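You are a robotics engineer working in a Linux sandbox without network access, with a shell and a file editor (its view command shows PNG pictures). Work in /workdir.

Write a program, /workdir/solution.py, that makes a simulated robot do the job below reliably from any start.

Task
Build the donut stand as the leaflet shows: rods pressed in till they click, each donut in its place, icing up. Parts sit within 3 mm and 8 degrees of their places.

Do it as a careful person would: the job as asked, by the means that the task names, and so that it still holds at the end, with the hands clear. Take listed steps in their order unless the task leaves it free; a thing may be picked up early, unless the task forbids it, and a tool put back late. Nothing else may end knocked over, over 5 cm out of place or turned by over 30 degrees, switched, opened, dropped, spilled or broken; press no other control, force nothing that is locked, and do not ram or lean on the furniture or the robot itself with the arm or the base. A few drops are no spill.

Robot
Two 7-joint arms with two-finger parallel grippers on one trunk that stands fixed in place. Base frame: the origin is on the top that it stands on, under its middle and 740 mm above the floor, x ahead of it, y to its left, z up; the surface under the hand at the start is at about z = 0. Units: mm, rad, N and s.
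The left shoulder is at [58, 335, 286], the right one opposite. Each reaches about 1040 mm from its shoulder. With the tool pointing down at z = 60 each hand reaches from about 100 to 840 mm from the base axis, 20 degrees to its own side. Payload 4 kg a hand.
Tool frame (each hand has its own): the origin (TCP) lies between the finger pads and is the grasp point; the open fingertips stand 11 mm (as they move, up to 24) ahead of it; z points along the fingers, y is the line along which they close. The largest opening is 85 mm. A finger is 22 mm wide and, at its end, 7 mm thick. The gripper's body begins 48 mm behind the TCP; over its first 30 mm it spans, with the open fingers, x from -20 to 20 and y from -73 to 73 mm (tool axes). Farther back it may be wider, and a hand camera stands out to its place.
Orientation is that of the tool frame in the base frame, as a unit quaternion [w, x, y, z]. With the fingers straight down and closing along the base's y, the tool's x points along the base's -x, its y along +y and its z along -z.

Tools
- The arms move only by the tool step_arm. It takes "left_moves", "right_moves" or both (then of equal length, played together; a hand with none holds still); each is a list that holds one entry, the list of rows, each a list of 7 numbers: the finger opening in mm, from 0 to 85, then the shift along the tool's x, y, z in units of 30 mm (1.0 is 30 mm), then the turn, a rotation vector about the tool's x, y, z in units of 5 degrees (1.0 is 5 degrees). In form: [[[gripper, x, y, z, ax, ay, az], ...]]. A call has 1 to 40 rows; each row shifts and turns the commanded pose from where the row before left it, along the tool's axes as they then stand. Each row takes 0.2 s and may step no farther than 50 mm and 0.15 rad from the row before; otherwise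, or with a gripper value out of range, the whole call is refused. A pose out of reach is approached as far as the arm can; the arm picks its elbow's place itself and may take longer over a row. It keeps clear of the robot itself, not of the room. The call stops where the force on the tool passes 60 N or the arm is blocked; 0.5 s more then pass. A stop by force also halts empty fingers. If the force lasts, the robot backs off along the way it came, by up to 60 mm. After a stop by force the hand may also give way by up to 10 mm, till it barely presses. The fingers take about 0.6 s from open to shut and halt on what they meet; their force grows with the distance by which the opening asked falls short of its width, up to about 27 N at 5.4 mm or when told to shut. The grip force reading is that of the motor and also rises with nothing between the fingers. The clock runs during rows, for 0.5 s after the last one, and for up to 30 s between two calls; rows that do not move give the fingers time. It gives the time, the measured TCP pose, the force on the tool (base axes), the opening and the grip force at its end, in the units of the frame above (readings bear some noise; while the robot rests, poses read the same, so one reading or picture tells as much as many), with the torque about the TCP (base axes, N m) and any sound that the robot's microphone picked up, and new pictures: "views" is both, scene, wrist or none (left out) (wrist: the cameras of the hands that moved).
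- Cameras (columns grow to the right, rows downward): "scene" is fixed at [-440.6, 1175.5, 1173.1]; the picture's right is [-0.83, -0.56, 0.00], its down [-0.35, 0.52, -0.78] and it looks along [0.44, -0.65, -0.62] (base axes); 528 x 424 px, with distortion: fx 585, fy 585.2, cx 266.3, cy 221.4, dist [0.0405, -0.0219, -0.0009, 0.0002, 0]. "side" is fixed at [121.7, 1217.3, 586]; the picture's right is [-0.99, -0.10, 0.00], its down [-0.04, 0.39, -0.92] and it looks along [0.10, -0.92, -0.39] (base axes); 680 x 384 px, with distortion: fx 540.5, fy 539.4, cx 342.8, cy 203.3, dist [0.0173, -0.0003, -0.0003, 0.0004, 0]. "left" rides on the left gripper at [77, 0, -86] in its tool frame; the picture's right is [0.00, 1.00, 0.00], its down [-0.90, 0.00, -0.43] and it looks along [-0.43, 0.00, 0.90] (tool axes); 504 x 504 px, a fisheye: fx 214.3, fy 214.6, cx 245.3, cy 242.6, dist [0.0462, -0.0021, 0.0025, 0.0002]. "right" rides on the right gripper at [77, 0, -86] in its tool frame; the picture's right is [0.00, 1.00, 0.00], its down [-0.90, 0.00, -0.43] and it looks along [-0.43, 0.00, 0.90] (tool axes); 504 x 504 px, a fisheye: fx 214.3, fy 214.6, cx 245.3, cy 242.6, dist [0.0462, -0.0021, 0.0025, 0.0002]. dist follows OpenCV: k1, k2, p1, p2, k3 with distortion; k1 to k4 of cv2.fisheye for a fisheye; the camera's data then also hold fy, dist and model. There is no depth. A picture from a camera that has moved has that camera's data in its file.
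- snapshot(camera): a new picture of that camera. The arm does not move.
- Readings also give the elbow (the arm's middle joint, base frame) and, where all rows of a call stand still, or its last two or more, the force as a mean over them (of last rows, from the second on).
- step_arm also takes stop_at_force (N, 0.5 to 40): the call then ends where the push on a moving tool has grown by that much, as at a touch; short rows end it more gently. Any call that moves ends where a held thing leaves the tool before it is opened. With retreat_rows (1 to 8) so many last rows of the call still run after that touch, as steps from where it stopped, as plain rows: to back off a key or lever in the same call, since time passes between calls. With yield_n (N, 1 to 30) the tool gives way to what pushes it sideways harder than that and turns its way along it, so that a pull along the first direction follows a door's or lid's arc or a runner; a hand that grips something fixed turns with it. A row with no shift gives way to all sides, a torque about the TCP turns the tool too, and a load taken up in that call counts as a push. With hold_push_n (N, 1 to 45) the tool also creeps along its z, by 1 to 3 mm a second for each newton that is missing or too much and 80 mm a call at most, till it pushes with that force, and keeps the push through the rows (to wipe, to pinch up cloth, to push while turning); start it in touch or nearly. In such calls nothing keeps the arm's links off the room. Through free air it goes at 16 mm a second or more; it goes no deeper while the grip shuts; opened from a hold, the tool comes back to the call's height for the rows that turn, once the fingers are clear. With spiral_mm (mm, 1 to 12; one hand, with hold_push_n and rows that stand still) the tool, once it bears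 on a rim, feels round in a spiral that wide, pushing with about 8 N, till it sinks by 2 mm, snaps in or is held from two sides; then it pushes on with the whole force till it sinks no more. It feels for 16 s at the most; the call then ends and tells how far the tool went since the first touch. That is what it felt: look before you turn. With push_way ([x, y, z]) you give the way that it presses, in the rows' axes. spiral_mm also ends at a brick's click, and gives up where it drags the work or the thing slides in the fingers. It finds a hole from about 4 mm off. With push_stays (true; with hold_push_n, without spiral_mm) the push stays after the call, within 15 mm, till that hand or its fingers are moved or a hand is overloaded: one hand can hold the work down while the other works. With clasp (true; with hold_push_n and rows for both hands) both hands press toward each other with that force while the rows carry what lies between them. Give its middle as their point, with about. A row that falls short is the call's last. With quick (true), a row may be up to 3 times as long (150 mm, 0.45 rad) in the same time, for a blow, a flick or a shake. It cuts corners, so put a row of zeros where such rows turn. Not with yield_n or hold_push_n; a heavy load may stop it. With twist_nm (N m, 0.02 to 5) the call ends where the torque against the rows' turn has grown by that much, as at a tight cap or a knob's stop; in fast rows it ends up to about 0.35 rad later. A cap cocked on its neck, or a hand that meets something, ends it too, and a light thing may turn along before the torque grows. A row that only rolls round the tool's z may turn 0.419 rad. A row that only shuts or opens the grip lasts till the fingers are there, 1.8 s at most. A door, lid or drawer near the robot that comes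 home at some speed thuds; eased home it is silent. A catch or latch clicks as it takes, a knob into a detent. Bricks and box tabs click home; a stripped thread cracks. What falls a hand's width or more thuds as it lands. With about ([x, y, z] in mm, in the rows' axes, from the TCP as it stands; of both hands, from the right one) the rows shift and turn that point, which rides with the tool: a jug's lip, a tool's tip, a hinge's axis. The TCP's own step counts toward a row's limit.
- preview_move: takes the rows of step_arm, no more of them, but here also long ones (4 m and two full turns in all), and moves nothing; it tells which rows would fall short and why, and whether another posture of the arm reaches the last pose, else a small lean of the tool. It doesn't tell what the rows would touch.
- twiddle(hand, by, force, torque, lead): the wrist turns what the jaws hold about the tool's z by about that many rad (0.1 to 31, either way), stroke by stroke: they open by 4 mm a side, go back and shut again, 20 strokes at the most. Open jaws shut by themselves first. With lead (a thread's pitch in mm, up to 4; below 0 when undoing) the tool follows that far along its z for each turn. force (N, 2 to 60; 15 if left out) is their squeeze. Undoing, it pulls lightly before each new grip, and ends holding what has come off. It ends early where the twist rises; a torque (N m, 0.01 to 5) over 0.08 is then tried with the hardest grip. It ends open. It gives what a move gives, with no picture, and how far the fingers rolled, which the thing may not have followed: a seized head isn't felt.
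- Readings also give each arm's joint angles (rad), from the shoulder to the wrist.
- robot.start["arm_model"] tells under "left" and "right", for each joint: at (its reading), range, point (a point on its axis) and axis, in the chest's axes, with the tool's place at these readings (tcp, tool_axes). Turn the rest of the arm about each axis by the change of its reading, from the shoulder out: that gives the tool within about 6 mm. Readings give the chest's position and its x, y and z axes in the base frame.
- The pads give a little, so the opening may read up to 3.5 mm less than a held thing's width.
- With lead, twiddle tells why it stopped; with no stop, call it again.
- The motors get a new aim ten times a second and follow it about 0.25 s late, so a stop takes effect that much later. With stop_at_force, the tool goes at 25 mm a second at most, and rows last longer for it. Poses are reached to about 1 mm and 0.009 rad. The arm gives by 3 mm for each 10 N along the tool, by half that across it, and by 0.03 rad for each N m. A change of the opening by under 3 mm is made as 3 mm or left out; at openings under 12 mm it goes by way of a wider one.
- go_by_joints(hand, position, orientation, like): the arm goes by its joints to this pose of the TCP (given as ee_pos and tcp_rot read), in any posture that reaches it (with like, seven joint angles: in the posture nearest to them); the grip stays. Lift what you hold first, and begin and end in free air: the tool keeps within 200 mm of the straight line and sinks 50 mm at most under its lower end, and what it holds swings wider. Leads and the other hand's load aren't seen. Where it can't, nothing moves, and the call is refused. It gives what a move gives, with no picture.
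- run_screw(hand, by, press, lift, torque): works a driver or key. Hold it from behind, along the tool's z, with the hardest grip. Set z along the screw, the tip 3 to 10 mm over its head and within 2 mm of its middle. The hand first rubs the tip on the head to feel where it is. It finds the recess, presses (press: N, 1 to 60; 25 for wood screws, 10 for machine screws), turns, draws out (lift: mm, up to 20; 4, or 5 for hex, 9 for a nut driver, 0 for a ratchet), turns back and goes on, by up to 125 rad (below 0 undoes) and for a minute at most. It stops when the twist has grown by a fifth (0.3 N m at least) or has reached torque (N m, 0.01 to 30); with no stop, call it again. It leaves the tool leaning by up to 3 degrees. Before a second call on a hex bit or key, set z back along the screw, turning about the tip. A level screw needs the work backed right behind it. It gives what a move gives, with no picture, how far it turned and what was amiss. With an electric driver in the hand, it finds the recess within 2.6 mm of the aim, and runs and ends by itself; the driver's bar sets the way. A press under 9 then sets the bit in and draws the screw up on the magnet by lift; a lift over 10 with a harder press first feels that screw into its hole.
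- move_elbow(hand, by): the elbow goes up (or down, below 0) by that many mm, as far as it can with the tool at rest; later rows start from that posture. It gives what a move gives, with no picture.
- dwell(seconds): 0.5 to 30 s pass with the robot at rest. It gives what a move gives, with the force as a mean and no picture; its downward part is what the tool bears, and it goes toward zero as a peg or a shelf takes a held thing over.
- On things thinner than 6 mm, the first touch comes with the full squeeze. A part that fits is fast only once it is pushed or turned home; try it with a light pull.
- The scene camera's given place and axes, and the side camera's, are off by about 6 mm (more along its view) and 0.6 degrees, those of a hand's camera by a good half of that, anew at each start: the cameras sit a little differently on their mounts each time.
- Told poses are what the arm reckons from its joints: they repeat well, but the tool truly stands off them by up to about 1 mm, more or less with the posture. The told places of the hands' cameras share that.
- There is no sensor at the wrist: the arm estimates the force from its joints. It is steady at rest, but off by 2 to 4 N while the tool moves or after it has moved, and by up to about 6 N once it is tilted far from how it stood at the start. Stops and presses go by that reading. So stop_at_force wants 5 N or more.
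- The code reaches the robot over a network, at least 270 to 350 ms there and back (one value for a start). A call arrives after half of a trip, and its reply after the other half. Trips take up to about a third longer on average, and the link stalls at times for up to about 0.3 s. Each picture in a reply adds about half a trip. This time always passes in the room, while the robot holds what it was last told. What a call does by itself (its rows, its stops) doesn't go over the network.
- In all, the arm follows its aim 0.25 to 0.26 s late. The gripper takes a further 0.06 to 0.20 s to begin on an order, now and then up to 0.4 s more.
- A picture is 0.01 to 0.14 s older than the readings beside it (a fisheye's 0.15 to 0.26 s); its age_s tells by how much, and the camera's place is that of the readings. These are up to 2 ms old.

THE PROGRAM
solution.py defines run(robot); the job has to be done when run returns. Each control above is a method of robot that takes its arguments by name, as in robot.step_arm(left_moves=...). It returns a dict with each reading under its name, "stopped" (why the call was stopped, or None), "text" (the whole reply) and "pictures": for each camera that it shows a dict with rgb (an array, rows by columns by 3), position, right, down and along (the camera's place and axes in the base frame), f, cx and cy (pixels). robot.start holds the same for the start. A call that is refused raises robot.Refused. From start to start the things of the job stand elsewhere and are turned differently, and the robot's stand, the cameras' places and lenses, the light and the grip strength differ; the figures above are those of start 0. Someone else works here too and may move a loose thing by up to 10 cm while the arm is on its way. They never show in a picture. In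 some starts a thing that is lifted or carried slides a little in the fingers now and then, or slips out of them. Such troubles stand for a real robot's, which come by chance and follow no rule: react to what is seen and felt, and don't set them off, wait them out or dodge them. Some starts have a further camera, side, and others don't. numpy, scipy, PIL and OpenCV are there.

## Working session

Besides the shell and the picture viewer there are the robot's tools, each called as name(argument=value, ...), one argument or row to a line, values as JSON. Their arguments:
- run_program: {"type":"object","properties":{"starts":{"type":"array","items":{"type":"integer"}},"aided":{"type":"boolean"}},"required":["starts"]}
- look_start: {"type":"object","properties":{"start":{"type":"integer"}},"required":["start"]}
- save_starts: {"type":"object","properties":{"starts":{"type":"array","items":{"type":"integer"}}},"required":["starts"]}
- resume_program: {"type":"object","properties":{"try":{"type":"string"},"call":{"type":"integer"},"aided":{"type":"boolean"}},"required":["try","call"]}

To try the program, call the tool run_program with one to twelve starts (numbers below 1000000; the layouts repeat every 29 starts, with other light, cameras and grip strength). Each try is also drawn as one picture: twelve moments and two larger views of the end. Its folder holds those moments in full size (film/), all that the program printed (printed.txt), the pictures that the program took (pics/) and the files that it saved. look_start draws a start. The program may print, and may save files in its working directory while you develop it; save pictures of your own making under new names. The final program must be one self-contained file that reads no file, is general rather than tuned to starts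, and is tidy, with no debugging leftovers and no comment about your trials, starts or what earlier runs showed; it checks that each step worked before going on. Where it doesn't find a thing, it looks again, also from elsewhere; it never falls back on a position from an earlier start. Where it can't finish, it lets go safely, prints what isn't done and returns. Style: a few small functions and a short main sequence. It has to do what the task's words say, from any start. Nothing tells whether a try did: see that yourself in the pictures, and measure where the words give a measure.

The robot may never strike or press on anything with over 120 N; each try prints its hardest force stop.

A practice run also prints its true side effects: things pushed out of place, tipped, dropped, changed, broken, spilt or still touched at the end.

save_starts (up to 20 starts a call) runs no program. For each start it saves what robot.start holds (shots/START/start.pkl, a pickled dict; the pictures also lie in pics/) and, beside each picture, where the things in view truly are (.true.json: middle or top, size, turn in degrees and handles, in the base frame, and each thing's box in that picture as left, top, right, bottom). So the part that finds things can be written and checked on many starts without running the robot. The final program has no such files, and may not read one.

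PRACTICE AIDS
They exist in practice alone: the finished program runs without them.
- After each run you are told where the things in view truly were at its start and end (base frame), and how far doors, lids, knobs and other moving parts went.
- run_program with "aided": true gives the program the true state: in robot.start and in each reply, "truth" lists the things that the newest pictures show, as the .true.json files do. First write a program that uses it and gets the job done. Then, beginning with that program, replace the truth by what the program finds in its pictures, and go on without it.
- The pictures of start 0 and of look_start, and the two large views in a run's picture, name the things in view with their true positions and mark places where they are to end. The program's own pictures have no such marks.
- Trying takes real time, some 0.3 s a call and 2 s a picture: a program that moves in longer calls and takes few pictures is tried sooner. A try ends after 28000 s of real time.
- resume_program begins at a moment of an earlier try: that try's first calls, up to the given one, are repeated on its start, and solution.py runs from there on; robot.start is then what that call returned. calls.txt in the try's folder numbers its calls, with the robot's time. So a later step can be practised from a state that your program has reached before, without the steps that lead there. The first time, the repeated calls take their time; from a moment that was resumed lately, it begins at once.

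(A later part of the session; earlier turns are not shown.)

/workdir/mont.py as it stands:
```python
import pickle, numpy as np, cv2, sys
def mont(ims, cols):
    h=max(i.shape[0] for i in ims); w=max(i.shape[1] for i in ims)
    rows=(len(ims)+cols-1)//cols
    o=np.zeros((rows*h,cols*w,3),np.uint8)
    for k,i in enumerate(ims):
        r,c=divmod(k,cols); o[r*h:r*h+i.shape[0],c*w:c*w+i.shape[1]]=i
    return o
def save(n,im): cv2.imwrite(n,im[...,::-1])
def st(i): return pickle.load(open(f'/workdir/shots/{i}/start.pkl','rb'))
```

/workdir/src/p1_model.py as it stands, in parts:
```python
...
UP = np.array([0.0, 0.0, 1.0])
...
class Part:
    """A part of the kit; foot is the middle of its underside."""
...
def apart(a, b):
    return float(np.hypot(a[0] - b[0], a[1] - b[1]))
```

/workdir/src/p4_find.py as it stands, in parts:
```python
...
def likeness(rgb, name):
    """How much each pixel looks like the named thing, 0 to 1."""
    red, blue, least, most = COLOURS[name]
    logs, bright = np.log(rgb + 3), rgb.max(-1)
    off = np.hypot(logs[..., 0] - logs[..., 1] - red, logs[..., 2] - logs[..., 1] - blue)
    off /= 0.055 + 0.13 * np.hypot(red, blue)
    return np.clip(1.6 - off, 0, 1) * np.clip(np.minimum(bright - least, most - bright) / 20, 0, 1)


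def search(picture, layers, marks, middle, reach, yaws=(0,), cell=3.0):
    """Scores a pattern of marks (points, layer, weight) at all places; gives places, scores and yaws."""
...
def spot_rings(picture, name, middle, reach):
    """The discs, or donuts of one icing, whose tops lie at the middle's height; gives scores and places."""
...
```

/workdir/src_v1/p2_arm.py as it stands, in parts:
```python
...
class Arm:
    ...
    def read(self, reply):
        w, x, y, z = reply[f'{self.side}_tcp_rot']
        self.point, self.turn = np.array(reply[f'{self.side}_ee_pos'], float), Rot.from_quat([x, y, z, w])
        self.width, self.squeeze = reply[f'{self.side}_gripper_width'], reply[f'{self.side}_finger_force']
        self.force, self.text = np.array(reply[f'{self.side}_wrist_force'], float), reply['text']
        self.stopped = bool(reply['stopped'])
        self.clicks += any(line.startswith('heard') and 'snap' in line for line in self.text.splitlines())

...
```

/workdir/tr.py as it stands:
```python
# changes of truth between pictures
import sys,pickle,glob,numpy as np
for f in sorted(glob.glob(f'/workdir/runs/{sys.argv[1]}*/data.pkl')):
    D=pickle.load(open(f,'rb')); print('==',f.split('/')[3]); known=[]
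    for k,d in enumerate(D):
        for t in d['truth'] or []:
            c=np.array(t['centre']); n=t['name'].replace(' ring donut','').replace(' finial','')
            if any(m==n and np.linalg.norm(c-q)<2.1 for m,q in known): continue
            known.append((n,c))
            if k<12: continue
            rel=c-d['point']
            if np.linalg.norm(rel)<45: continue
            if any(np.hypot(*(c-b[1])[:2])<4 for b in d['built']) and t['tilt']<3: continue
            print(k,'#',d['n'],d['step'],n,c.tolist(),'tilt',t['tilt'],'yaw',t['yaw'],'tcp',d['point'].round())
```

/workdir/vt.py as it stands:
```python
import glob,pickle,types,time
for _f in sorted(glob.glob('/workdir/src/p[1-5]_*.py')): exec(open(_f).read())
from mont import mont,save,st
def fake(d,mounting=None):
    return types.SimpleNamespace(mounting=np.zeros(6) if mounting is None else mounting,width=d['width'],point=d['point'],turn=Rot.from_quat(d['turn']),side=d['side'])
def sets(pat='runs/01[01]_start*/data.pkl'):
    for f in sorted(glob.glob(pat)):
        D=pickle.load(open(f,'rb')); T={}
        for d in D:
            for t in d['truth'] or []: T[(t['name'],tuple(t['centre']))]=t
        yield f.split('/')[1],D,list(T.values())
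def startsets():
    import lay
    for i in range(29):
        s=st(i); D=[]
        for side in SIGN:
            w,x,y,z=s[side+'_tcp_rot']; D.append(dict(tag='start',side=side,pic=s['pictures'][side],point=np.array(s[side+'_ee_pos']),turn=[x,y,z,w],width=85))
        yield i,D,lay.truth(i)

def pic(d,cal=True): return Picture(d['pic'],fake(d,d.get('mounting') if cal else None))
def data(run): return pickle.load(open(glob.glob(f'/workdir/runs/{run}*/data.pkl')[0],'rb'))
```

```bash
cd /workdir && python3 - <<'E'
import re,glob
for f in sorted(glob.glob('runs/020_start[12345]/log.txt')):
    L=open(f).read().split('\n'); cur=None; out=[]
    for l in L:
        if ' take ' in l:
            if cur: print(cur,' '.join(out))
            cur=l.split()[3][:4] if l.split()[3] in('strawberry','vanilla','chocolate') else None; out=[]
        m=re.search(r' w ([\d.]+) ([\d.]+)(.*)',l)
        if m and cur and float(m[1])<63: out.append(f"{m[1]}/{m[2]}"+('!' if 'left the tool' in l else ''))
    print(f)
E
```

```text
stra 49.60/2.00! 49.10/1.10 49.10/0.80 49.10/1.60 49.10/1.10 49.10/1.10 49.10/1.10 49.10/1.10 49.10/1.20 49.10/1.20
choc 49.60/1.10 49.10/1.50 49.10/0.90 49.10/0.60 49.10/0.90 49.10/1.50 49.10/1.40 49.10/0.80 49.10/1.20 49.10/1.20
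vani 52.70/0.00! 49.10/1.30 61.90/0.00 61.90/0.10 61.90/0.10 61.90/0.10 61.90/0.00 61.90/0.10
vani 49.10/2.50! 49.10/1.60 49.10/1.00 49.10/1.80 49.10/1.10 49.10/1.30 49.10/1.70 49.10/1.70 49.10/1.20 49.10/1.30
vani 49.10/1.10 49.60/1.70 49.10/1.40 49.60/0.90 49.60/1.30 49.60/0.80 49.60/1.80 49.10/0.80 49.10/0.90 49.60/1.70!
stra 49.10/2.20 49.10/1.60 49.10/1.90 49.10/1.40 49.10/1.40 49.10/1.40 49.10/1.30 49.10/1.90 49.10/0.90 49.10/1.30
choc 49.60/0.90 49.60/1.00 49.60/1.00 49.60/1.60 49.60/1.10 49.60/1.10 49.60/1.00 49.60/1.20 49.60/0.90 49.60/1.20
choc 48.10/2.20 48.10/2.20 48.10/2.20 48.10/1.90 48.10/1.80 48.10/1.80 48.10/1.80 48.10/2.70 48.10/2.10 48.10/2.00
vani 49.10/0.70 49.10/0.90 49.10/0.70 49.10/0.50 49.10/0.70 49.10/0.70 49.10/0.40 49.10/1.30 49.10/0.30 49.10/1.60
stra 49.10/1.20! 49.10/0.80 49.10/1.60 49.10/0.90 49.10/0.80 49.10/1.10 49.10/1.20 49.10/1.20 49.10/0.80 49.10/0.50
runs/020_start1/log.txt
stra 49.90/0.80! 49.60/1.10 49.60/0.70 49.60/0.80 49.60/0.70 49.60/0.60 49.60/0.80 49.60/1.40 49.60/0.30 49.60/0.80
choc 49.20/1.50 49.20/1.90 49.20/1.60 49.20/1.40 49.20/1.50 49.20/1.30 49.20/1.30 49.20/1.10 49.20/1.40 49.20/1.50
vani 49.60/1.30 49.60/2.00 49.60/2.10 49.60/1.10 49.60/1.50 49.60/1.50 49.60/1.50 49.60/1.50 49.60/1.90 49.60/1.50
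vani 50.90/4.80! 48.00/1.80 47.50/1.90 60.80/0.00 60.80/0.10 60.80/0.10 60.80/0.00 60.80/0.10 60.80/0.00
vani 49.20/0.00 49.20/0.10 49.20/0.10 49.20/0.20 49.20/0.10 49.20/0.10 49.20/0.00 49.20/0.00 49.20/0.10 49.20/0.00
stra 49.90/0.90! 49.60/0.60 49.60/0.10 49.60/1.00 49.60/1.10 49.60/0.70 49.60/0.40 49.60/1.20 49.60/0.60 49.60/1.10
choc 50.40/0.90! 49.60/0.70 49.60/0.90 49.60/1.10 49.60/0.90 49.60/0.90 49.60/0.40 49.60/0.70 49.60/1.40 49.60/0.70 49.60/1.30
choc 47.20/4.10! 49.20/0.00 49.20/0.10 49.20/0.10 49.20/0.20 49.20/0.00 49.20/0.10 49.20/0.00 49.20/0.20 49.20/0.00
vani 49.60/1.00 49.60/1.50 49.60/1.50 49.60/1.00 49.60/1.60 49.60/1.00 49.60/1.60 49.60/1.40 49.60/1.10 49.60/1.70
stra 49.90/1.30! 49.60/1.00 49.60/1.30 49.60/1.00 49.20/1.40 49.20/0.50 49.20/1.40 49.20/1.20 49.20/1.10 49.20/1.20
runs/020_start2/log.txt
stra 49.10/1.40 49.10/1.70 49.10/1.10 49.10/1.50 49.10/1.30 49.10/1.70 49.10/1.00 49.10/1.30 49.10/1.20 49.10/0.70!
choc 49.10/1.20 49.70/1.40 49.70/0.90 49.70/0.90 49.70/1.10 49.70/1.10 49.70/1.50 49.70/0.90 49.70/1.50 49.70/0.80
vani 49.10/2.00! 49.10/2.00 49.10/1.00 49.10/1.70 49.10/2.30 49.10/1.70 49.10/1.40 49.10/1.90 49.10/1.90 49.10/1.90
vani 49.70/1.80 49.70/1.40 49.70/1.90 49.70/1.20 49.70/2.10 49.70/1.70 49.70/1.90 49.70/1.80 49.70/1.70 49.70/1.30
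stra 49.70/2.30! 49.10/2.20 49.10/1.80 49.10/1.70 49.10/1.30 49.10/1.50 49.10/1.90 49.10/1.90 49.10/1.70 49.10/1.80
choc 49.70/1.80 49.70/1.70 49.70/1.70 49.70/2.20 49.70/2.00 49.70/1.50 49.70/1.70 49.70/1.40 49.70/1.50 49.70/1.70
choc 50.40/0.00! 49.10/0.00 49.10/0.00 49.10/0.00 49.10/0.10 49.10/0.10 49.10/0.00 49.10/0.10 49.10/0.00 49.10/0.00
vani 50.70/5.90! 49.70/1.00 49.10/0.50 48.90/0.10 48.90/0.20 48.90/0.10 48.90/0.10 48.90/0.00 48.90/0.00 48.90/0.10
runs/020_start3/log.txt
stra 49.70/2.40 49.70/1.70 49.70/1.80 49.70/1.70 49.70/1.60 49.70/2.10 49.70/1.70 49.70/1.90 49.70/2.10 49.70/2.30
choc 51.20/4.00! 49.70/1.20 49.70/0.90 49.70/0.70 49.70/1.20 49.70/0.90 49.70/0.80 49.70/0.50 49.70/1.00 49.70/1.60
vani 49.70/2.30 49.10/1.70 49.10/2.00 49.10/1.40 49.10/1.60 49.10/1.90 49.10/1.40 49.10/1.60 49.10/1.80 49.10/0.90
vani 50.10/1.50 50.10/1.70 50.10/1.60 50.10/1.40 50.10/1.20 50.10/1.60 50.10/1.40 50.10/2.00 50.10/1.70 50.10/2.10
stra 49.70/1.20 49.70/1.20 49.70/1.20 49.70/1.80 49.70/1.70 49.70/1.40 49.70/1.60 49.70/2.00 49.70/1.60 49.70/1.70
choc 49.10/1.90 49.10/1.00 49.10/1.70 49.10/1.70 49.10/1.00 49.10/1.60 49.10/1.80 49.10/2.10 49.10/1.20 49.10/2.20
choc 49.70/1.80 49.10/1.70 49.10/1.50 49.10/1.50 49.10/1.40 49.10/1.40 49.10/1.50 49.10/1.60 49.10/1.80 49.10/1.30
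vani 49.70/1.80 49.70/1.80 49.70/1.40 49.70/1.70 49.70/1.80 49.70/1.70 49.70/1.10 49.70/1.80 49.70/2.10 49.70/1.90
stra 50.80/5.10! 49.70/2.30 49.70/2.00 49.70/1.90 49.70/1.60 49.70/1.90 49.70/2.20 49.70/1.90 49.70/2.20 49.70/1.60
runs/020_start4/log.txt
stra 49.70/1.50 49.70/1.60 49.70/1.60 49.70/1.40 49.70/1.30 49.70/1.50 49.70/1.30 49.70/1.60 49.70/1.40 49.70/1.70
choc 49.70/1.40! 49.20/0.80 49.20/1.10 49.20/1.00 49.20/0.90 49.20/0.60 49.20/0.60 49.20/0.90 49.20/0.80 49.20/0.70
vani 49.90/2.00 49.90/1.50 49.90/1.30 49.90/1.80 49.90/1.30 49.90/1.80 49.90/1.90 49.90/1.40 49.90/1.30 49.90/1.60
vani 49.20/1.40 49.20/1.30 49.20/1.40 49.20/0.80 49.20/1.10 49.20/1.60 49.20/1.90 49.20/1.50 49.20/1.10 49.20/1.50
stra 49.70/1.90 49.70/0.70 49.70/1.60 49.70/1.30 49.70/0.90 49.70/1.10 49.70/1.40 49.70/1.60 49.70/1.10 49.70/1.30
choc 49.70/1.30! 49.70/1.30 49.70/0.90 49.70/0.90 49.70/0.90 49.70/1.10 49.70/0.80 49.70/0.90 49.70/1.20 49.70/1.20
choc 49.70/1.10 49.70/1.00 49.70/1.00 49.70/0.90 49.70/1.30 49.70/1.00 49.70/0.80 49.20/0.40 49.70/1.00 49.70/1.20
vani 58.90/0.70
vani 49.90/2.40 49.70/1.90 49.70/1.80 49.70/1.20 49.70/1.80 49.70/1.90 49.70/2.20 49.70/1.50 49.70/1.30 49.70/1.80
stra 49.70/1.30 49.70/1.70 49.70/1.40 49.70/1.50 49.70/1.70 49.70/1.70 49.70/1.00 49.70/1.60 49.70/2.30 49.70/1.80
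runs/020_start5/log.txt
```

```bash
cd /workdir && python3 tr.py 020 | cut -c1-170; grep -h TROUBLE runs/020_start*/log.txt | cut -c1-120
```

```text
== 020_start1
41 # 275 ('vanilla', 'right') vanilla [305.0, 60.0, 18.0] tilt 0 yaw 129.0 tcp [ 330. -620.  330.]
== 020_start2
43 # 310 ('vanilla', 'left') vanilla [363.0, 319.0, 18.0] tilt 0 yaw -110.0 tcp [ 330. -620.  330.]
47 # 331 ('vanilla', 'left') vanilla [341.0, 245.0, 18.0] tilt 0 yaw -104.0 tcp [152. 100. 197.]
== 020_start3
35 # 238 ('strawberry', 'left') strawberry [322.0, -116.0, 18.0] tilt 0 yaw 104.0 tcp [ 294. -248.  203.]
46 # 327 ('strawberry', 'middle') strawberry [324.0, -119.0, 18.0] tilt 0 yaw 104.0 tcp [ 295. -358.  223.]
52 # 378 ('chocolate', 'left') chocolate [240.0, 11.0, 18.0] tilt 0 yaw -33.0 tcp [ 289. -253.  197.]
55 # 403 ('vanilla', 'middle') vanilla [402.0, -130.0, 18.0] tilt 0 yaw 118.0 tcp [ 297. -348.  223.]
58 # 429 ('strawberry', 'middle') strawberry [184.0, -65.0, 19.0] tilt 17 yaw 31.0 tcp [ 302. -225.  222.]
58 # 429 ('strawberry', 'middle') chocolate [235.0, 18.0, 18.0] tilt 0 yaw -34.0 tcp [ 302. -225.  222.]
== 020_start4
== 020_start5
31 # 192 ('disc', 'right') oak disc [254.0, -660.0, 25.0] tilt 0 yaw -101.0 tcp [ 276. -605.   50.]
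== 020_start6
== 020_start7
== 020_start8
#269 t593 TROUBLE the vanilla slipped out of the fingers
#304 t613 TROUBLE the vanilla slipped out of the fingers
#476 t933 TROUBLE the fingers missed the rose
#498 t981 TROUBLE the fingers missed the rose
#588 t1135 TROUBLE the left hand does not reach [ 161. -268.  115.]
#428 t964 TROUBLE the left hand does not reach [ 295. -351.  203.]
#396 t786 TROUBLE no hand has room to bring the strawberry
#407 t819 TROUBLE no hand has room to bring the strawberry
#447 t912 TROUBLE the rack is not where it was
#191 t439 TROUBLE the fingers met something on the way to the disc
#406 t894 TROUBLE the fingers missed the vanilla
#121 t307 TROUBLE the right hand does not reach [167. -58. 136.]
#123 t338 TROUBLE the rod did not click
#71 t219 TROUBLE the medium rod slipped out of the fingers
#92 t268 TROUBLE the fingers missed the medium rod
#114 t316 TROUBLE the fingers missed the medium rod
```

```bash
cd /workdir && grep -n -A22 'STEP 12' runs/020_start2/log.txt | cut -c1-260 | head -30; grep -n -A40 'STEP 12' runs/020_start3/log.txt | cut -c1-260 | sed -n '1,16p;32,44p'
```

```text
498:#392 t776 STEP 12 chocolate left
499-#392 t776 take chocolate left -36 54 340 0.62
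500-#393 t778  . step l 321.3 15.1 247.8 F 0.3 1.0 0.6 w 67.60 0.00  
501-#394 t792  . go_b l 218.1 409.5 247.9 F -0.9 1.0 0.1 w 67.60 0.00 0.9 0.4 1.2 2.1 0.1 1.4 -2.4 
502-#395 t793  . step l 217.9 409.6 92.3 F -1.6 1.9 -0.5 w 67.60 0.00  
503-#396 t794  . step l 217.6 409.5 102.5 F -2.7 1.6 -1.9 w 67.60 0.00  
504-#397 t794 picture 55
505-#397 t794 ring 0.66 [1.50 -1.50 0.00] [1.79 -1.53 0.17] 0.58
506-#398 t796  . step l 219.3 408.5 87.7 F -0.3 1.5 -1.0 w 67.60 0.10  
507-#399 t797  . step l 219.7 408.4 72.5 F -0.7 0.7 -1.3 w 67.60 0.00  
508-#400 t799  . step l 219.8 408.2 33.1 F -0.3 -0.5 0.9 w 67.60 0.00  
509-#401 t801  . step l 219.8 408.0 33.3 F -0.9 -1.0 0.5 w 47.20 4.10  stopped in row 3 (left hand): the held thing left the tool; the commanded pose is now the measured one
510-#401 t801 grip 47.20 4.10 [0.18 -0.10 0.56]
511-#402 t803  . step l 219.4 407.9 58.1 F -0.7 1.4 0.8 w 49.20 0.00  
512-#403 t804  . step l 219.4 408.1 93.2 F -0.6 1.3 -0.6 w 49.20 0.10  
513-#404 t806  . step l 218.0 411.0 248.5 F -1.8 2.4 1.8 w 49.20 0.10  
514-#404 t806 set left 280 0.77
515-#405 t810  . go_b l 149.4 99.4 248.0 F -2.4 1.3 0.4 w 49.20 0.20 2.1 0.5 0.9 1.9 0.0 1.5 -2.4 
516-#406 t811  . step l 150.0 100.2 202.5 F -1.2 0.5 0.0 w 49.20 0.00  
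517-#407 t812  . step l 149.8 99.4 197.5 F -1.2 -0.5 -0.3 w 49.20 0.10  
518-#408 t812 picture 56
519-#408 t812 no ring
520-#408 t812 base [0.09 0.92 0.05 0.30] 0.93
464:#362 t810 STEP 12 chocolate left
465-#362 t810 take chocolate right -36 54 0 0.53
466-#363 t812  . step r 298.5 -451.3 248.2 F -0.4 -2.1 -1.5 w 67.60 0.10  
467-#364 t827  . go_b r 246.6 13.4 247.3 F -0.4 0.6 -1.2 w 67.60 0.10 0.3 0.7 -0.8 1.5 -0.1 1.5 2.1 
468-#365 t829  . step r 246.9 13.4 92.4 F 1.3 1.6 -0.6 w 67.60 0.10  
469-#366 t830  . step r 246.8 14.1 103.1 F 0.5 1.9 -0.9 w 67.60 0.10  
470-#367 t830 picture 51
471-#367 t830 ring 0.67 [0.00 0.00 0.00] [0.80 -0.43 0.14] 0.52
472-#368 t832  . step r 247.8 13.1 87.6 F 0.5 0.9 -0.1 w 67.60 0.10  
473-#369 t833  . step r 247.6 13.1 72.9 F 0.2 0.1 0.1 w 67.60 0.00  
474-#370 t835  . step r 247.6 13.5 32.2 F -1.0 1.2 0.5 w 67.60 0.00  
475-#371 t837  . step r 247.6 13.7 32.9 F 1.2 1.7 -0.6 w 50.40 0.00  stopped in row 3 (right hand): the held thing left the tool; the commanded pose is now the measured one
476-#371 t837 grip 50.40 0.00 [0.16 0.41 0.16]
477-#372 t839  . step r 247.8 13.3 57.9 F 0.4 1.7 -1.4 w 49.10 0.00  
478-#373 t840  . step r 247.6 13.3 93.2 F -0.2 0.5 -1.2 w 49.10 0.00  
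479-#374 t842  . step r 246.6 13.9 248.1 F 1.0 1.1 -1.4 w 49.10 0.00  
495-#386 t872  . step r 288.1 -252.1 247.7 F 0.8 1.4 -0.7 w 67.10 0.20  
496-#386 t872 STEP 13 vanilla middle
497-#386 t872 take vanilla left -36 54 180 0.50
498-#387 t881  . go_b r 200.3 -650.1 350.3 F -0.3 -1.0 0.1 w 67.10 0.00 -1.1 0.1 0.0 1.6 -0.0 1.4 0.1 
499-#388 t883  . step l 200.2 649.6 350.1 F -0.4 0.4 -0.9 w 67.10 0.20  
500-#389 t890  . go_b l 394.9 -145.6 247.6 F 1.6 0.3 -1.0 w 67.10 0.10 1.3 0.6 -0.0 1.5 0.7 1.0 -1.6 
501-#390 t892  . step l 394.7 -145.6 92.7 F 0.1 -0.9 -1.1 w 67.10 0.10  
502-#391 t893  . step l 395.0 -144.9 103.1 F 0.2 -2.5 -2.9 w 67.10 0.10  
503-#392 t893 picture 54
504-#392 t893 ring 0.68 [-1.50 -1.50 0.00] [-2.08 -1.19 2.81] 0.88
```

```bash
cd /workdir && python3 - <<'E'
from vt import *
for run,ks in (('020_start3',(50,51,52,53,54,55)),('020_start2',(54,55,56,57,58))):
    D=data(run)
    for k in ks:
        d=D[k]
        for t in d['truth']:
            if 'choc' in t['name'] and t['centre'][2]<25: print(run,k,d['n'],{a:b for a,b in t.items() if a not in('box','name')})
D=data('020_start3'); print([ (t['name'][:5],t['size'],t['yaw']) for t in D[2]['truth']+D[1]['truth'] if 'donut' in t['name']])
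E
```

```text
020_start3 50 361 {'centre': [241.0, 14.0, 18.0], 'size': [54.0, 51.0, 26.0], 'yaw': -35.0, 'tilt': 0, 'foot_top_z': [5.0, 31.0]}
020_start3 51 367 {'centre': [241.0, 14.0, 18.0], 'size': [54.0, 51.0, 26.0], 'yaw': -35.0, 'tilt': 0, 'foot_top_z': [5.0, 31.0]}
020_start3 52 378 {'centre': [240.0, 11.0, 18.0], 'size': [54.0, 51.0, 26.0], 'yaw': -33.0, 'tilt': 0, 'foot_top_z': [5.0, 31.0]}
020_start3 53 385 {'centre': [240.0, 11.0, 18.0], 'size': [54.0, 51.0, 26.0], 'yaw': -33.0, 'tilt': 0, 'foot_top_z': [5.0, 31.0]}
020_start3 54 392 {'centre': [240.0, 11.0, 18.0], 'size': [54.0, 51.0, 26.0], 'yaw': -33.0, 'tilt': 0, 'foot_top_z': [5.0, 31.0]}
020_start3 55 403 {'centre': [240.0, 11.0, 18.0], 'size': [54.0, 51.0, 26.0], 'yaw': -33.0, 'tilt': 0, 'foot_top_z': [5.0, 31.0]}
020_start2 54 391 {'centre': [215.0, 411.0, 18.0], 'size': [54.0, 51.0, 26.0], 'yaw': -39.0, 'tilt': 0, 'foot_top_z': [5.0, 31.0]}
020_start2 55 397 {'centre': [215.0, 411.0, 18.0], 'size': [54.0, 51.0, 26.0], 'yaw': -39.0, 'tilt': 0, 'foot_top_z': [5.0, 31.0]}
020_start2 56 408 {'centre': [215.0, 411.0, 18.0], 'size': [54.0, 51.0, 26.0], 'yaw': -39.0, 'tilt': 0, 'foot_top_z': [5.0, 31.0]}
020_start2 57 415 {'centre': [215.0, 411.0, 18.0], 'size': [54.0, 51.0, 26.0], 'yaw': -39.0, 'tilt': 0, 'foot_top_z': [5.0, 31.0]}
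020_start2 58 421 {'centre': [215.0, 411.0, 18.0], 'size': [54.0, 51.0, 26.0], 'yaw': -39.0, 'tilt': 0, 'foot_top_z': [5.0, 31.0]}
[('straw', [54.0, 51.0, 26.0], -129.0), ('vanil', [54.0, 51.0, 26.0], -82.0), ('choco', [54.0, 51.0, 26.0], -35.0), ('choco', [54.0, 51.0, 26.0], 153.0), ('straw', [54.0, 51.0, 26.0], -160.0), ('vanil', [54.0, 51.0, 26.0], -113.0), ('straw', [54.0, 51.0, 26.0], -66.0), ('vanil', [54.0, 51.0, 26.0], 122.0), ('choco', [54.0, 51.0, 26.0], 169.0), ('straw', [54.0, 51.0, 26.0], -129.0), ('vanil', [54.0, 51.0, 26.0], -82.0), ('choco', [54.0, 51.0, 26.0], -35.0), ('choco', [54.0, 51.0, 26.0], 153.0), ('straw', [54.0, 51.0, 26.0], -160.0), ('vanil', [54.0, 51.0, 26.0], -113.0), ('straw', [54.0, 51.0, 26.0], -66.0), ('vanil', [54.0, 51.0, 26.0], 122.0), ('choco', [54.0, 51.0, 26.0], 169.0)]
```

```bash
cd /workdir && ls runs/020_start2 runs/020_start2/film; cat runs/020_start2/printed.txt | head; sed -n '395,402p' runs/020_start2/calls.txt | cut -c1-200; grep -n -B3 -A6 'left the tool' runs/01[2-9]_start0/log.txt | grep -i -B3 -A3 'w 0\.\|w 1\.\|w 2\.' | head -30 | cut -c1-220
```

```text
runs/020_start2:
calls.txt
data.pkl
film
film.png
log.txt
pics
printed.txt
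solution.py
states.pkl

runs/020_start2/film:
00_0s.png
01_54s.png
02_102s.png
03_170s.png
04_218s.png
05_302s.png
06_373s.png
07_530s.png
08_657s.png
09_899s.png
10_1054s.png
11_1218s.png
395 804.2 s step_arm
396 805.9 s step_arm
397 810.1 s go_by_joints
398 811.3 s step_arm
399 812.4 s step_arm
400 812.7 s snapshot
401 814.0 s step_arm
402 815.0 s step_arm
runs/012_start0/log.txt-64-#62 t203  . step r [353.60 -258.60 87.30] F [-0.70 0.10 1.40] w 8.00 27.10 
runs/012_start0/log.txt-65-#62 t203 grip 8.00 27.10 [0.17 0.24 0.30]
runs/012_start0/log.txt-66-#63 t205  . step r [354.10 -259.10 112.00] F [-0.80 -1.40 -0.80] w 8.00 26.90 
runs/012_start0/log.txt:67:#64 t206  . step r [353.10 -258.80 235.70] F [-1.40 -1.20 0.40] w 0.00 19.00 stopped in row 4 (right hand): the held thing left the tool; the commanded pose is now the measured one
runs/012_start0/log.txt-68-#65 t207  . step r [357.70 -259.90 303.00] F [0.60 -0.10 -0.40] w 0.00 19.00 
runs/012_start0/log.txt-69-#65 t207 set left 20 0.34
runs/012_start0/log.txt-70-#66 t213  . go_b r [329.90 119.30 302.50] F [-0.40 -1.50 1.70] w 0.00 19.70 
runs/012_start0/log.txt-71-#67 t214  . step r [330.90 118.70 232.00] F [-0.70 0.60 0.90] w 0.00 19.10 
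runs/012_start0/log.txt-72-#68 t215  . step r [330.40 119.00 153.00] F [-0.50 -1.90 1.10] w 0.00 19.20 
runs/012_start0/log.txt-73-#69 t215 picture 16
--
runs/018_start0/log.txt-183-#224 t520  . step r 322.7 254.4 88.1 F -3.2 -1.6 2.0 w 66.00 0.00  
```

```bash
cd /workdir && cat mont.py | head -30; python3 - <<'E'
from vt import *
D=data('020_start2'); E=data('020_start3')
ims=[D[55]['pic']['rgb'],D[57]['pic']['rgb'],E[51]['pic']['rgb'],E[54]['pic']['rgb']]
from PIL import Image
Image.fromarray(np.vstack([np.hstack(ims[:2]),np.hstack(ims[2:])])).save('v/a.png')
E
```

```text
import pickle, numpy as np, cv2, sys
def mont(ims, cols):
    h=max(i.shape[0] for i in ims); w=max(i.shape[1] for i in ims)
    rows=(len(ims)+cols-1)//cols
    o=np.zeros((rows*h,cols*w,3),np.uint8)
    for k,i in enumerate(ims):
        r,c=divmod(k,cols); o[r*h:r*h+i.shape[0],c*w:c*w+i.shape[1]]=i
    return o
def save(n,im): cv2.imwrite(n,im[...,::-1])
def st(i): return pickle.load(open(f'/workdir/shots/{i}/start.pkl','rb'))
```

View /workdir/v/a.png

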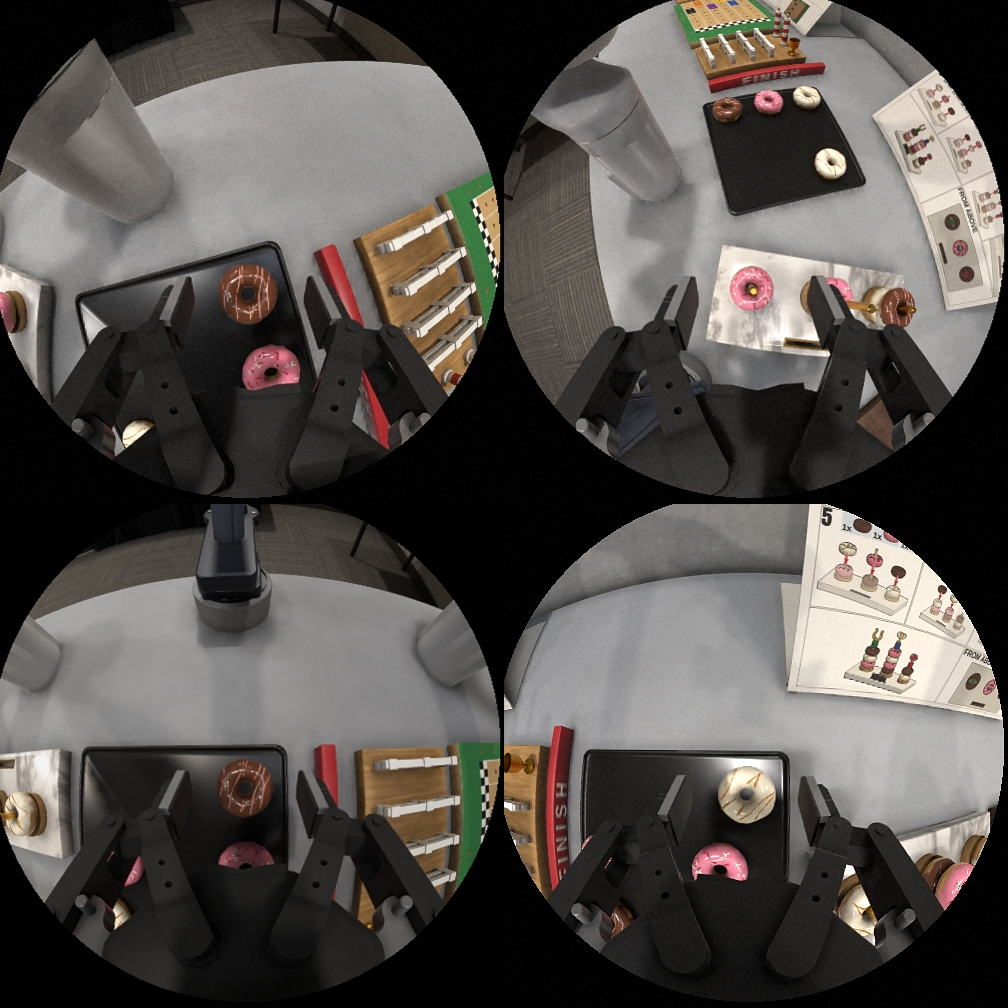

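```bash
cd /workdir && grep -n ' 79[0-9]\.\| 80[01]\.' runs/020_start2/calls.txt; cat > solution.py <<'E'
def run(robot):
    def go(o,rows):
        r=robot.step_arm(left_moves=[[[o,*x] for x in rows]])
        print(o,r['time_s'],r['left_gripper_width'],r['left_finger_force'],r['left_ee_pos'],r['stopped'])
    Z=[0]*6
    go(49,[Z]*3)
    for k in range(2): go(49,[Z]*3)
    for o in (46,43,40):
        for k in range(3): go(o,[Z]*3)
    go(67,[Z]*4)
    for o in (56,53,50,47):
        for k in range(2): go(o,[Z]*3)
    go(67,[Z]*4)
    go(67,[[0,0,-1,0,0,0]]*4)
    robot.snapshot(camera='left')
E
```

```text
386:386 791.5 s go_by_joints
387:387 793.2 s step_arm
388:388 794.3 s step_arm
389:389 794.6 s snapshot
390:390 795.9 s step_arm
391:391 796.9 s step_arm
392:392 799.4 s step_arm
393:393 801.1 s step_arm
```

resume_program(
  try="020_start2",
  call=392,
  aided=true,
)

```text
start 2: the program ran to its end; ended at 840 s after 24 calls; force stops 0; side effects: none; picture: runs/021_start2/film.png
truly, at the start (base frame, mm): marble base middle [228.0, 44.0, 12.0], turned -29.0 degrees; oak disc middle [265.0, -191.0, 26.0], turned -73.0 degrees; strawberry ring donut middle [294.0, 405.0, 18.0], turned -133.0 degrees; vanilla ring donut middle [372.0, 399.0, 18.0], turned -86.0 degrees; chocolate ring donut middle [215.0, 411.0, 18.0], turned -39.0 degrees; horseshoe finial middle [200.0, -216.0, 52.0], turned -73.0 degrees; oak disc middle [287.0, -262.0, 26.0], turned -73.0 degrees; chocolate ring donut middle [209.0, 332.0, 18.0], turned 149.0 degrees; strawberry ring donut middle [288.0, 326.0, 18.0], turned -164.0 degrees; vanilla ring donut middle [367.0, 320.0, 18.0], turned -117.0 degrees; strawberry ring donut middle [282.0, 247.0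, 18.0], turned -70.0 degrees; trophy finial middle [221.0, -283.0, 51.0], turned -73.0 degrees; oak disc middle [310.0, -334.0, 26.0], turned -73.0 degrees; vanilla ring donut middle [361.0, 242.0, 18.0], turned 118.0 degrees; chocolate ring donut middle [203.0, 253.0, 18.0], turned 165.0 degrees; rose finial middle [242.0, -350.0, 51.0], turned -73.0 degrees
truly, at the end (base frame, mm): marble base middle [228.0, 44.0, 12.0], turned -29.0 degrees; oak disc middle [235.0, 59.0, 30.0], turned 59.0 degrees; strawberry ring donut middle [294.0, 405.0, 18.0], turned -133.0 degrees; vanilla ring donut middle [372.0, 399.0, 18.0], turned -86.0 degrees; chocolate ring donut middle [213.0, 411.0, 18.0], turned -39.0 degrees; horseshoe finial middle [200.0, -217.0, 52.0], turned -73.0 degrees; oak disc middle [153.0, 107.0, 36.0], turned 116.0 degrees; chocolate ring donut middle [318.0, 12.0, 74.0], turned -119.0 degrees; strawberry ring donut middle [234.0, 60.0, 74.0], turned 144.0 degrees; vanilla ring donut middle [344.0, 246.0, 18.0], turned -116.0 degrees; strawberry ring donut middle [155.0, 108.0, 54.0], turned -24.0 degrees; trophy finial middle [221.0, -283.0, 51.0], turned -73.0 degrees; oak disc middle [318.0, 11.0, 30.0], turned -135.0 degrees; vanilla ring donut middle [317.0, 11.0, 48.0], turned 168.0 degrees; chocolate ring donut middle [236.0, 58.0, 48.0], turned -127.0 degrees; rose finial middle [242.0, -350.0, 51.0], turned -73.0 degrees
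49 804.2 51.1 6.5 [219.9, 407.8, 33.1] stopped in row 3 (left hand): the held thing left the tool; the commanded pose is now the measured one
49 806.1 48.8 0.0 [220.2, 408.0, 33.7] None
49 807.5 49.6 2.1 [220.1, 408.0, 33.6] None
46 809.2 47.5 2.7 [220.1, 408.0, 33.9] None
46 810.6 47.5 3.3 [220.1, 408.0, 33.9] None
46 812.0 47.5 2.7 [220.1, 408.0, 33.9] None
43 813.7 45.1 6.3 [220.4, 407.8, 34.0] None
43 815.1 45.1 5.9 [220.4, 407.8, 34.0] None
43 816.5 45.1 5.5 [220.3, 407.8, 34.0] None
40 818.2 42.4 8.8 [220.6, 407.8, 34.2] None
40 819.6 42.4 8.6 [220.6, 407.8, 34.2] None
40 821.0 42.4 8.7 [220.6, 407.7, 34.2] None
67 823.5 67.2 0.1 [220.7, 407.8, 34.2] None
56 825.1 55.9 0.0 [220.7, 407.8, 34.2] None
56 826.5 55.9 0.0 [220.7, 407.8, 34.2] None
53 828.0 53.2 0.0 [220.7, 407.7, 34.1] None
53 829.4 53.2 0.0 [220.7, 407.7, 34.2] None
50 831.3 50.4 0.7 [220.7, 407.6, 34.3] None
50 832.8 50.4 1.4 [220.7, 407.6, 34.2] None
47 834.4 48.0 1.7 [220.8, 407.6, 34.5] None
47 835.8 48.0 2.6 [220.8, 407.6, 34.5] None
67 837.8 66.8 0.0 [220.8, 407.6, 34.5] None
67 839.5 66.8 0.1 [286.1, 383.9, 130.6] None
```

```bash
cd /workdir; python3 - <<'E'
from vt import *
for s in range(1,6):
    D=data(f'020_start{s}'); seen={}
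    for k,d in enumerate(D):
        for t in d['truth'] or []:
            if 'disc' in t['name'] and any(np.hypot(*(np.array(t['centre'])-b[1])[:2])<6 for b in d['built']) and t['centre'][2]<45:
                key=(round(t['centre'][0]/20),round(t['centre'][1]/20)); v=(t['centre'][2],t['tilt'])
                if seen.get(key)!=v: print(s,k,d['step'],t['centre'],t['tilt'],t['foot_top_z']); seen[key]=v
E
grep -A26 'STEP 3' runs/020_start2/log.txt | cut -c1-200 | tail -17
```

```text
1 26 ('disc', 'left') [171.0, -178.0, 30.0] 0 [24.0, 35.0]
1 29 ('disc', 'middle') [261.0, -148.0, 30.0] 0 [24.0, 35.0]
1 32 ('disc', 'right') [351.0, -119.0, 30.0] 0 [24.0, 35.0]
1 64 ('strawberry', 'middle') [261.0, -148.0, 29.0] 0 [24.0, 35.0]
2 25 ('disc', 'left') [153.0, 105.0, 30.0] 0 [24.0, 35.0]
2 28 ('disc', 'middle') [236.0, 59.0, 30.0] 0 [24.0, 35.0]
2 31 ('disc', 'right') [318.0, 12.0, 30.0] 0 [24.0, 35.0]
2 63 ('strawberry', 'middle') [236.0, 59.0, 29.0] 0 [24.0, 35.0]
3 26 ('disc', 'left') [288.0, -258.0, 30.0] 0 [24.0, 35.0]
3 29 ('disc', 'middle') [293.0, -353.0, 30.0] 0 [24.0, 35.0]
3 32 ('disc', 'right') [298.0, -447.0, 30.0] 0 [24.0, 35.0]
4 23 ('disc', 'left') [139.0, -554.0, 30.0] 0 [24.0, 35.0]
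4 26 ('disc', 'middle') [227.0, -523.0, 30.0] 0 [24.0, 35.0]
4 29 ('disc', 'right') [317.0, -492.0, 30.0] 0 [24.0, 35.0]
4 64 ('strawberry', 'middle') [227.0, -523.0, 29.0] 0 [24.0, 35.0]
5 26 ('disc', 'left') [216.0, -468.0, 30.0] 0 [24.0, 35.0]
5 29 ('disc', 'middle') [220.0, -374.0, 30.0] 0 [24.0, 35.0]
5 37 ('disc', 'right') [222.0, -278.0, 30.0] 0 [24.0, 35.0]
5 69 ('strawberry', 'middle') [220.0, -374.0, 29.0] 0 [24.0, 35.0]
#149 t321  . step r 292.2 -265.9 44.5 F 3.0 -0.8 1.1 w 68.80 0.00  
#150 t322  . step r 292.4 -265.9 44.9 F 3.0 -0.8 1.2 w 53.50 38.10  
#150 t322 grip 53.50 38.10 [0.56 -0.24 0.47]
#151 t324  . step r 291.8 -265.6 69.6 F 3.5 0.7 -0.7 w 53.50 38.00  
#152 t325  . step r 291.9 -265.8 124.6 F 3.0 0.1 -0.4 w 53.50 37.60  
#153 t327  . step r 291.9 -263.6 244.7 F 3.8 0.5 -1.1 w 53.50 37.60  
#153 t327 set left 180 0.80
#154 t327 REFUSED go_by_joints it found no way there; nothing moved
#155 t327  . preview every row is in reach
#156 t337  . step r 148.0 108.4 244.1 F 2.0 -0.9 0.7 w 53.50 37.80  
#157 t338  . step r 147.9 108.0 199.0 F 2.6 -1.3 0.4 w 53.50 37.80  
#158 t339  . step r 147.8 108.4 194.4 F 1.7 -1.5 0.4 w 53.50 37.50  
#159 t339 picture 24
#159 t339 ring 0.77 [1.50 0.00 0.00] [1.40 -0.61 -0.06] 0.89
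#159 t339 base [0.09 0.41 0.18 -0.29] 0.98
#160 t340  . step r 147.7 108.3 194.5 F 1.8 -1.4 0.3 w 53.50 37.80  
#161 t342  . step r 146.2 109.5 183.1 F 1.4 -0.8 0.8 w 53.50 37.50  
```

View /workdir/runs/021_start2/film/11_840s.png

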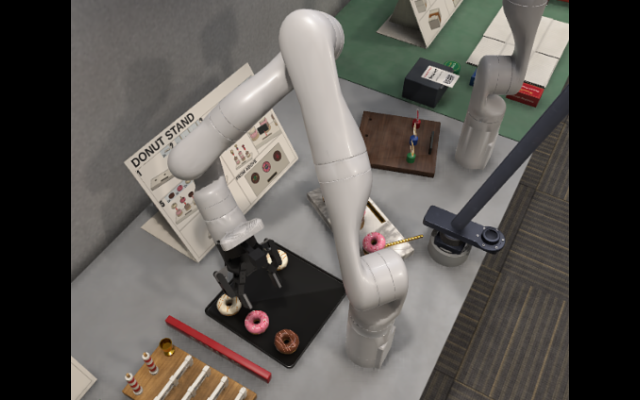

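```bash
cd /workdir && cat runs/020_start*/log.txt | grep -o '\(stopped\|ended\|heard\|touch\).*' | sed 's/[-0-9.]\+/N/g' | sort | uniq -c | sort -rn | head -20 | cut -c1-330; cat t6.py | head -40
```

```text
     27 stopped in row N (right hand): the force on the tool changed by as much as was asked; the commanded pose now lies on the row's line, as far along as the tool got
     11 stopped in row N (right hand): the held thing left the tool; the commanded pose is now the measured one
      9 stopped in row N (left hand): the held thing left the tool; the commanded pose is now the measured one
      8 heard: snap
      6 heard: snap | stopped in row N (right hand): the force on the tool changed by as much as was asked; the commanded pose now lies on the row's line, as far along as the tool got
      4 touch: [N, N, N] | heard: snap | stopped in row N (right hand): it sank and bears again, or is held from two sides; the commanded pose is now the measured one
      4 touch: [N, N, N]
      4 stopped in row N (left hand): the force on the tool changed by as much as was asked; the commanded pose now lies on the row's line, as far along as the tool got
      1 heard: thud | stopped in row N (right hand): the held thing left the tool; the commanded pose is now the measured one
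      1 heard: thud | stopped in row N (left hand): the held thing left the tool; the commanded pose is now the measured one
exec(open('/workdir/t5.py').read().split("if __name__")[0])
out=collections.defaultdict(list); bad=[]
for run,k,d in alld(sys.argv[1:]):
    p=pic(d); cam=p.pose()[0]; T=list(rings(d))
    for name in ('disc','chocolate','strawberry','vanilla'):
        z=31 if name=='disc' else 26
        found=spot_rings(p,name,np.array([*cam[:2],z]),int(cam[2]-z))
        for n,c,t in T:
            if n!=name or c[2]>29 or np.linalg.norm(c-d['point'])<35 or apart(c,cam)>0.8*(cam[2]-z) or c[0]>460: continue
            if p.read(p.project(c+circle(27))[None])[1].mean()<0.9: continue
            s=max([f[0] for f in found if apart(f[1],c)<14],default=0); out[name,'true'].append(s)
            if s<0.5: bad.append(('miss',run,k,name,c.tolist(),round(float(s),2)))
        for s,pl in found:
            if all(apart(pl,c)>14 for n,c,t in T if n==name) and not any(c[2]>29 and apart(pl,c)<110 for n,c,t in T):
                out[name,'false'].append(s)
                if s>0.5: bad.append(('false',run,k,name,pl.round().tolist(),round(float(s),2)))
for k in sorted(out): print(k,len(out[k]),np.percentile(out[k],[0,10,50,90,100]).round(2))
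for b in bad[:25]: print(b)
```

```bash
cd /workdir && python3 - <<'E'
from vt import *
for s in range(1,6):
    D=data(f'020_start{s}'); last=0; out=[]
    for k,d in enumerate(D):
        n=len(d['built'])
        if n>last:
            last=n; name,foot,yaw=d['built'][-1]; part=Part(name,foot,yaw)
            if part.kind in('disc','donut'):
                p=pic(d); f=spot_rings(p,name,foot+UP*min(part.height,21),12)
                out.append(f"{name[:4]}:"+(f"{f[0][0]:.2f}@{apart(f[0][1],foot):.0f}" if f else '-'))
    print(s,' '.join(out))
E
```

```text
1 disc:0.94@0 disc:0.70@0 disc:0.96@2 stra:0.81@0 choc:0.72@2 vani:0.57@0 vani:0.62@2 stra:0.81@0 choc:0.73@2 choc:0.70@0 vani:0.48@3 stra:0.78@2
2 disc:0.96@0 disc:0.68@0 disc:0.91@0 stra:0.73@0 choc:0.73@0 vani:0.63@2 vani:- stra:0.79@2 choc:0.71@0 choc:- vani:0.53@0 stra:0.79@0
3 disc:0.96@0 disc:0.77@2 disc:0.96@2 stra:- choc:0.66@0 vani:0.70@2 vani:0.58@2 stra:0.82@2 choc:0.70@0 choc:- vani:-
4 disc:0.91@2 disc:0.67@0 disc:0.95@0 stra:0.65@2 choc:0.55@0 vani:0.47@2 vani:0.45@2 stra:0.54@2 choc:0.65@2 choc:0.70@2 vani:0.62@2 stra:0.79@2
5 disc:0.96@0 disc:0.66@0 disc:0.96@0 stra:0.80@0 choc:0.70@0 vani:0.67@2 vani:0.72@2 stra:0.82@0 choc:0.68@0 choc:0.66@0 vani:0.69@2 stra:0.81@0
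```

```bash
cd /workdir && cp -r src src_v2 && python3 t6.py 020_start4 020_start2 020_start5 2>&1 | tail -22 && python3 - <<'E'
s=open('/workdir/src/p4_find.py').read()
s=s.replace("""    off = np.hypot(logs[..., 0] - logs[..., 1] - red, logs[..., 2] - logs[..., 1] - blue)
""","""    glare = np.interp(bright, [225, 265], [1, 0.65])
    off = np.hypot(logs[..., 0] - logs[..., 1] - red * glare, logs[..., 2] - logs[..., 1] - blue * glare)
""")
open('/workdir/src/p4_find.py','w').write(s)
E
echo ---; python3 t6.py 020_start4 020_start2 020_start5 2>&1 | tail -22
```

```text
('miss', '020_start4', 67, 'disc', [227.0, -523.0, 29.0], 0.0)
('miss', '020_start4', 71, 'disc', [227.0, -523.0, 29.0], 0.0)
('miss', '020_start4', 72, 'disc', [227.0, -523.0, 29.0], 0.0)
('miss', '020_start4', 75, 'disc', [227.0, -523.0, 29.0], 0.0)
('miss', '020_start4', 77, 'disc', [227.0, -523.0, 29.0], 0.0)
('miss', '020_start4', 78, 'disc', [227.0, -523.0, 29.0], 0.0)
('miss', '020_start4', 81, 'disc', [227.0, -523.0, 29.0], 0.0)
('miss', '020_start2', 63, 'disc', [236.0, 59.0, 29.0], 0.0)
('miss', '020_start2', 68, 'disc', [236.0, 59.0, 29.0], 0.0)
('miss', '020_start2', 72, 'disc', [236.0, 59.0, 29.0], 0.0)
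('miss', '020_start2', 76, 'disc', [236.0, 59.0, 29.0], 0.0)
('miss', '020_start2', 78, 'disc', [236.0, 59.0, 29.0], 0.0)
('miss', '020_start2', 79, 'disc', [236.0, 59.0, 29.0], 0.0)
('miss', '020_start2', 81, 'disc', [236.0, 59.0, 29.0], 0.0)
('miss', '020_start2', 82, 'disc', [236.0, 59.0, 29.0], 0.0)
('miss', '020_start2', 86, 'disc', [236.0, 59.0, 29.0], 0.0)
('miss', '020_start2', 88, 'disc', [236.0, 59.0, 29.0], 0.0)
('miss', '020_start2', 89, 'disc', [236.0, 59.0, 29.0], 0.0)
('miss', '020_start5', 69, 'disc', [220.0, -374.0, 29.0], 0.0)
('miss', '020_start5', 71, 'disc', [220.0, -374.0, 29.0], 0.0)
('miss', '020_start5', 72, 'disc', [220.0, -374.0, 29.0], 0.0)
('miss', '020_start5', 74, 'disc', [220.0, -374.0, 29.0], 0.0)
---
('miss', '020_start4', 71, 'disc', [227.0, -523.0, 29.0], 0.0)
('miss', '020_start4', 72, 'disc', [227.0, -523.0, 29.0], 0.0)
('miss', '020_start4', 75, 'disc', [227.0, -523.0, 29.0], 0.0)
('miss', '020_start4', 77, 'disc', [227.0, -523.0, 29.0], 0.0)
('miss', '020_start4', 78, 'disc', [227.0, -523.0, 29.0], 0.0)
('miss', '020_start4', 81, 'disc', [227.0, -523.0, 29.0], 0.0)
('miss', '020_start2', 63, 'disc', [236.0, 59.0, 29.0], 0.0)
('miss', '020_start2', 68, 'disc', [236.0, 59.0, 29.0], 0.0)
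('miss', '020_start2', 72, 'disc', [236.0, 59.0, 29.0], 0.0)
('miss', '020_start2', 76, 'disc', [236.0, 59.0, 29.0], 0.0)
('miss', '020_start2', 78, 'disc', [236.0, 59.0, 29.0], 0.0)
('miss', '020_start2', 79, 'disc', [236.0, 59.0, 29.0], 0.0)
('miss', '020_start2', 81, 'disc', [236.0, 59.0, 29.0], 0.0)
('miss', '020_start2', 82, 'disc', [236.0, 59.0, 29.0], 0.0)
('miss', '020_start2', 86, 'disc', [236.0, 59.0, 29.0], 0.0)
('miss', '020_start2', 88, 'disc', [236.0, 59.0, 29.0], 0.0)
('miss', '020_start2', 89, 'disc', [236.0, 59.0, 29.0], 0.0)
('miss', '020_start5', 69, 'disc', [220.0, -374.0, 29.0], 0.0)
('miss', '020_start5', 71, 'disc', [220.0, -374.0, 29.0], 0.0)
('miss', '020_start5', 72, 'disc', [220.0, -374.0, 29.0], 0.0)
('miss', '020_start5', 74, 'disc', [220.0, -374.0, 29.0], 0.0)
('miss', '020_start5', 75, 'disc', [220.0, -374.0, 29.0], 0.0)
```

```bash
cd /workdir && grep -n glare src/p4_find.py; sed -i 's/if n!=name or c\[2\]>29 or/if n!=name or c[2]>27 or/; s/not any(c\[2\]>29 and/not any(c[2]>27 and/; s/bad\[:25\]/bad[:10]/' t6.py; cp src/p4_find.py /tmp/new4.py; cp src_v2/p4_find.py src/p4_find.py; python3 t6.py 020_start4 020_start2 2>&1 | tail -18; cp /tmp/new4.py src/p4_find.py; echo ---; python3 t6.py 020_start4 020_start2 2>&1 | tail -18
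```

```text
24:    glare = np.interp(bright, [225, 265], [1, 0.65])
25:    off = np.hypot(logs[..., 0] - logs[..., 1] - red * glare, logs[..., 2] - logs[..., 1] - blue * glare)
('chocolate', 'true') 57 [0.56 0.61 0.7  0.76 0.83]
('disc', 'false') 39 [0.3  0.3  0.32 0.37 0.44]
('disc', 'true') 32 [0.55 0.66 0.82 0.88 0.9 ]
('strawberry', 'false') 3 [0.31 0.33 0.38 0.47 0.49]
('strawberry', 'true') 44 [0.35 0.71 0.82 0.86 0.91]
('vanilla', 'false') 10 [0.3  0.3  0.33 0.35 0.37]
('vanilla', 'true') 35 [0.55 0.78 0.87 0.92 0.93]
('miss', '020_start4', 1, 'strawberry', [303.0, -199.0, 18.0], 0.43)
('miss', '020_start4', 56, 'strawberry', [303.0, -199.0, 18.0], 0.35)
---
('chocolate', 'true') 57 [0.56 0.61 0.7  0.76 0.83]
('disc', 'false') 37 [0.3  0.3  0.32 0.37 0.42]
('disc', 'true') 32 [0.   0.66 0.82 0.88 0.9 ]
('strawberry', 'false') 1 [0.3 0.3 0.3 0.3 0.3]
('strawberry', 'true') 44 [0.7  0.76 0.83 0.87 0.91]
('vanilla', 'false') 11 [0.3  0.3  0.34 0.37 0.37]
('vanilla', 'true') 35 [0.53 0.82 0.88 0.93 0.96]
('miss', '020_start4', 17, 'disc', [317.0, -778.0, 26.0], 0.0)
```

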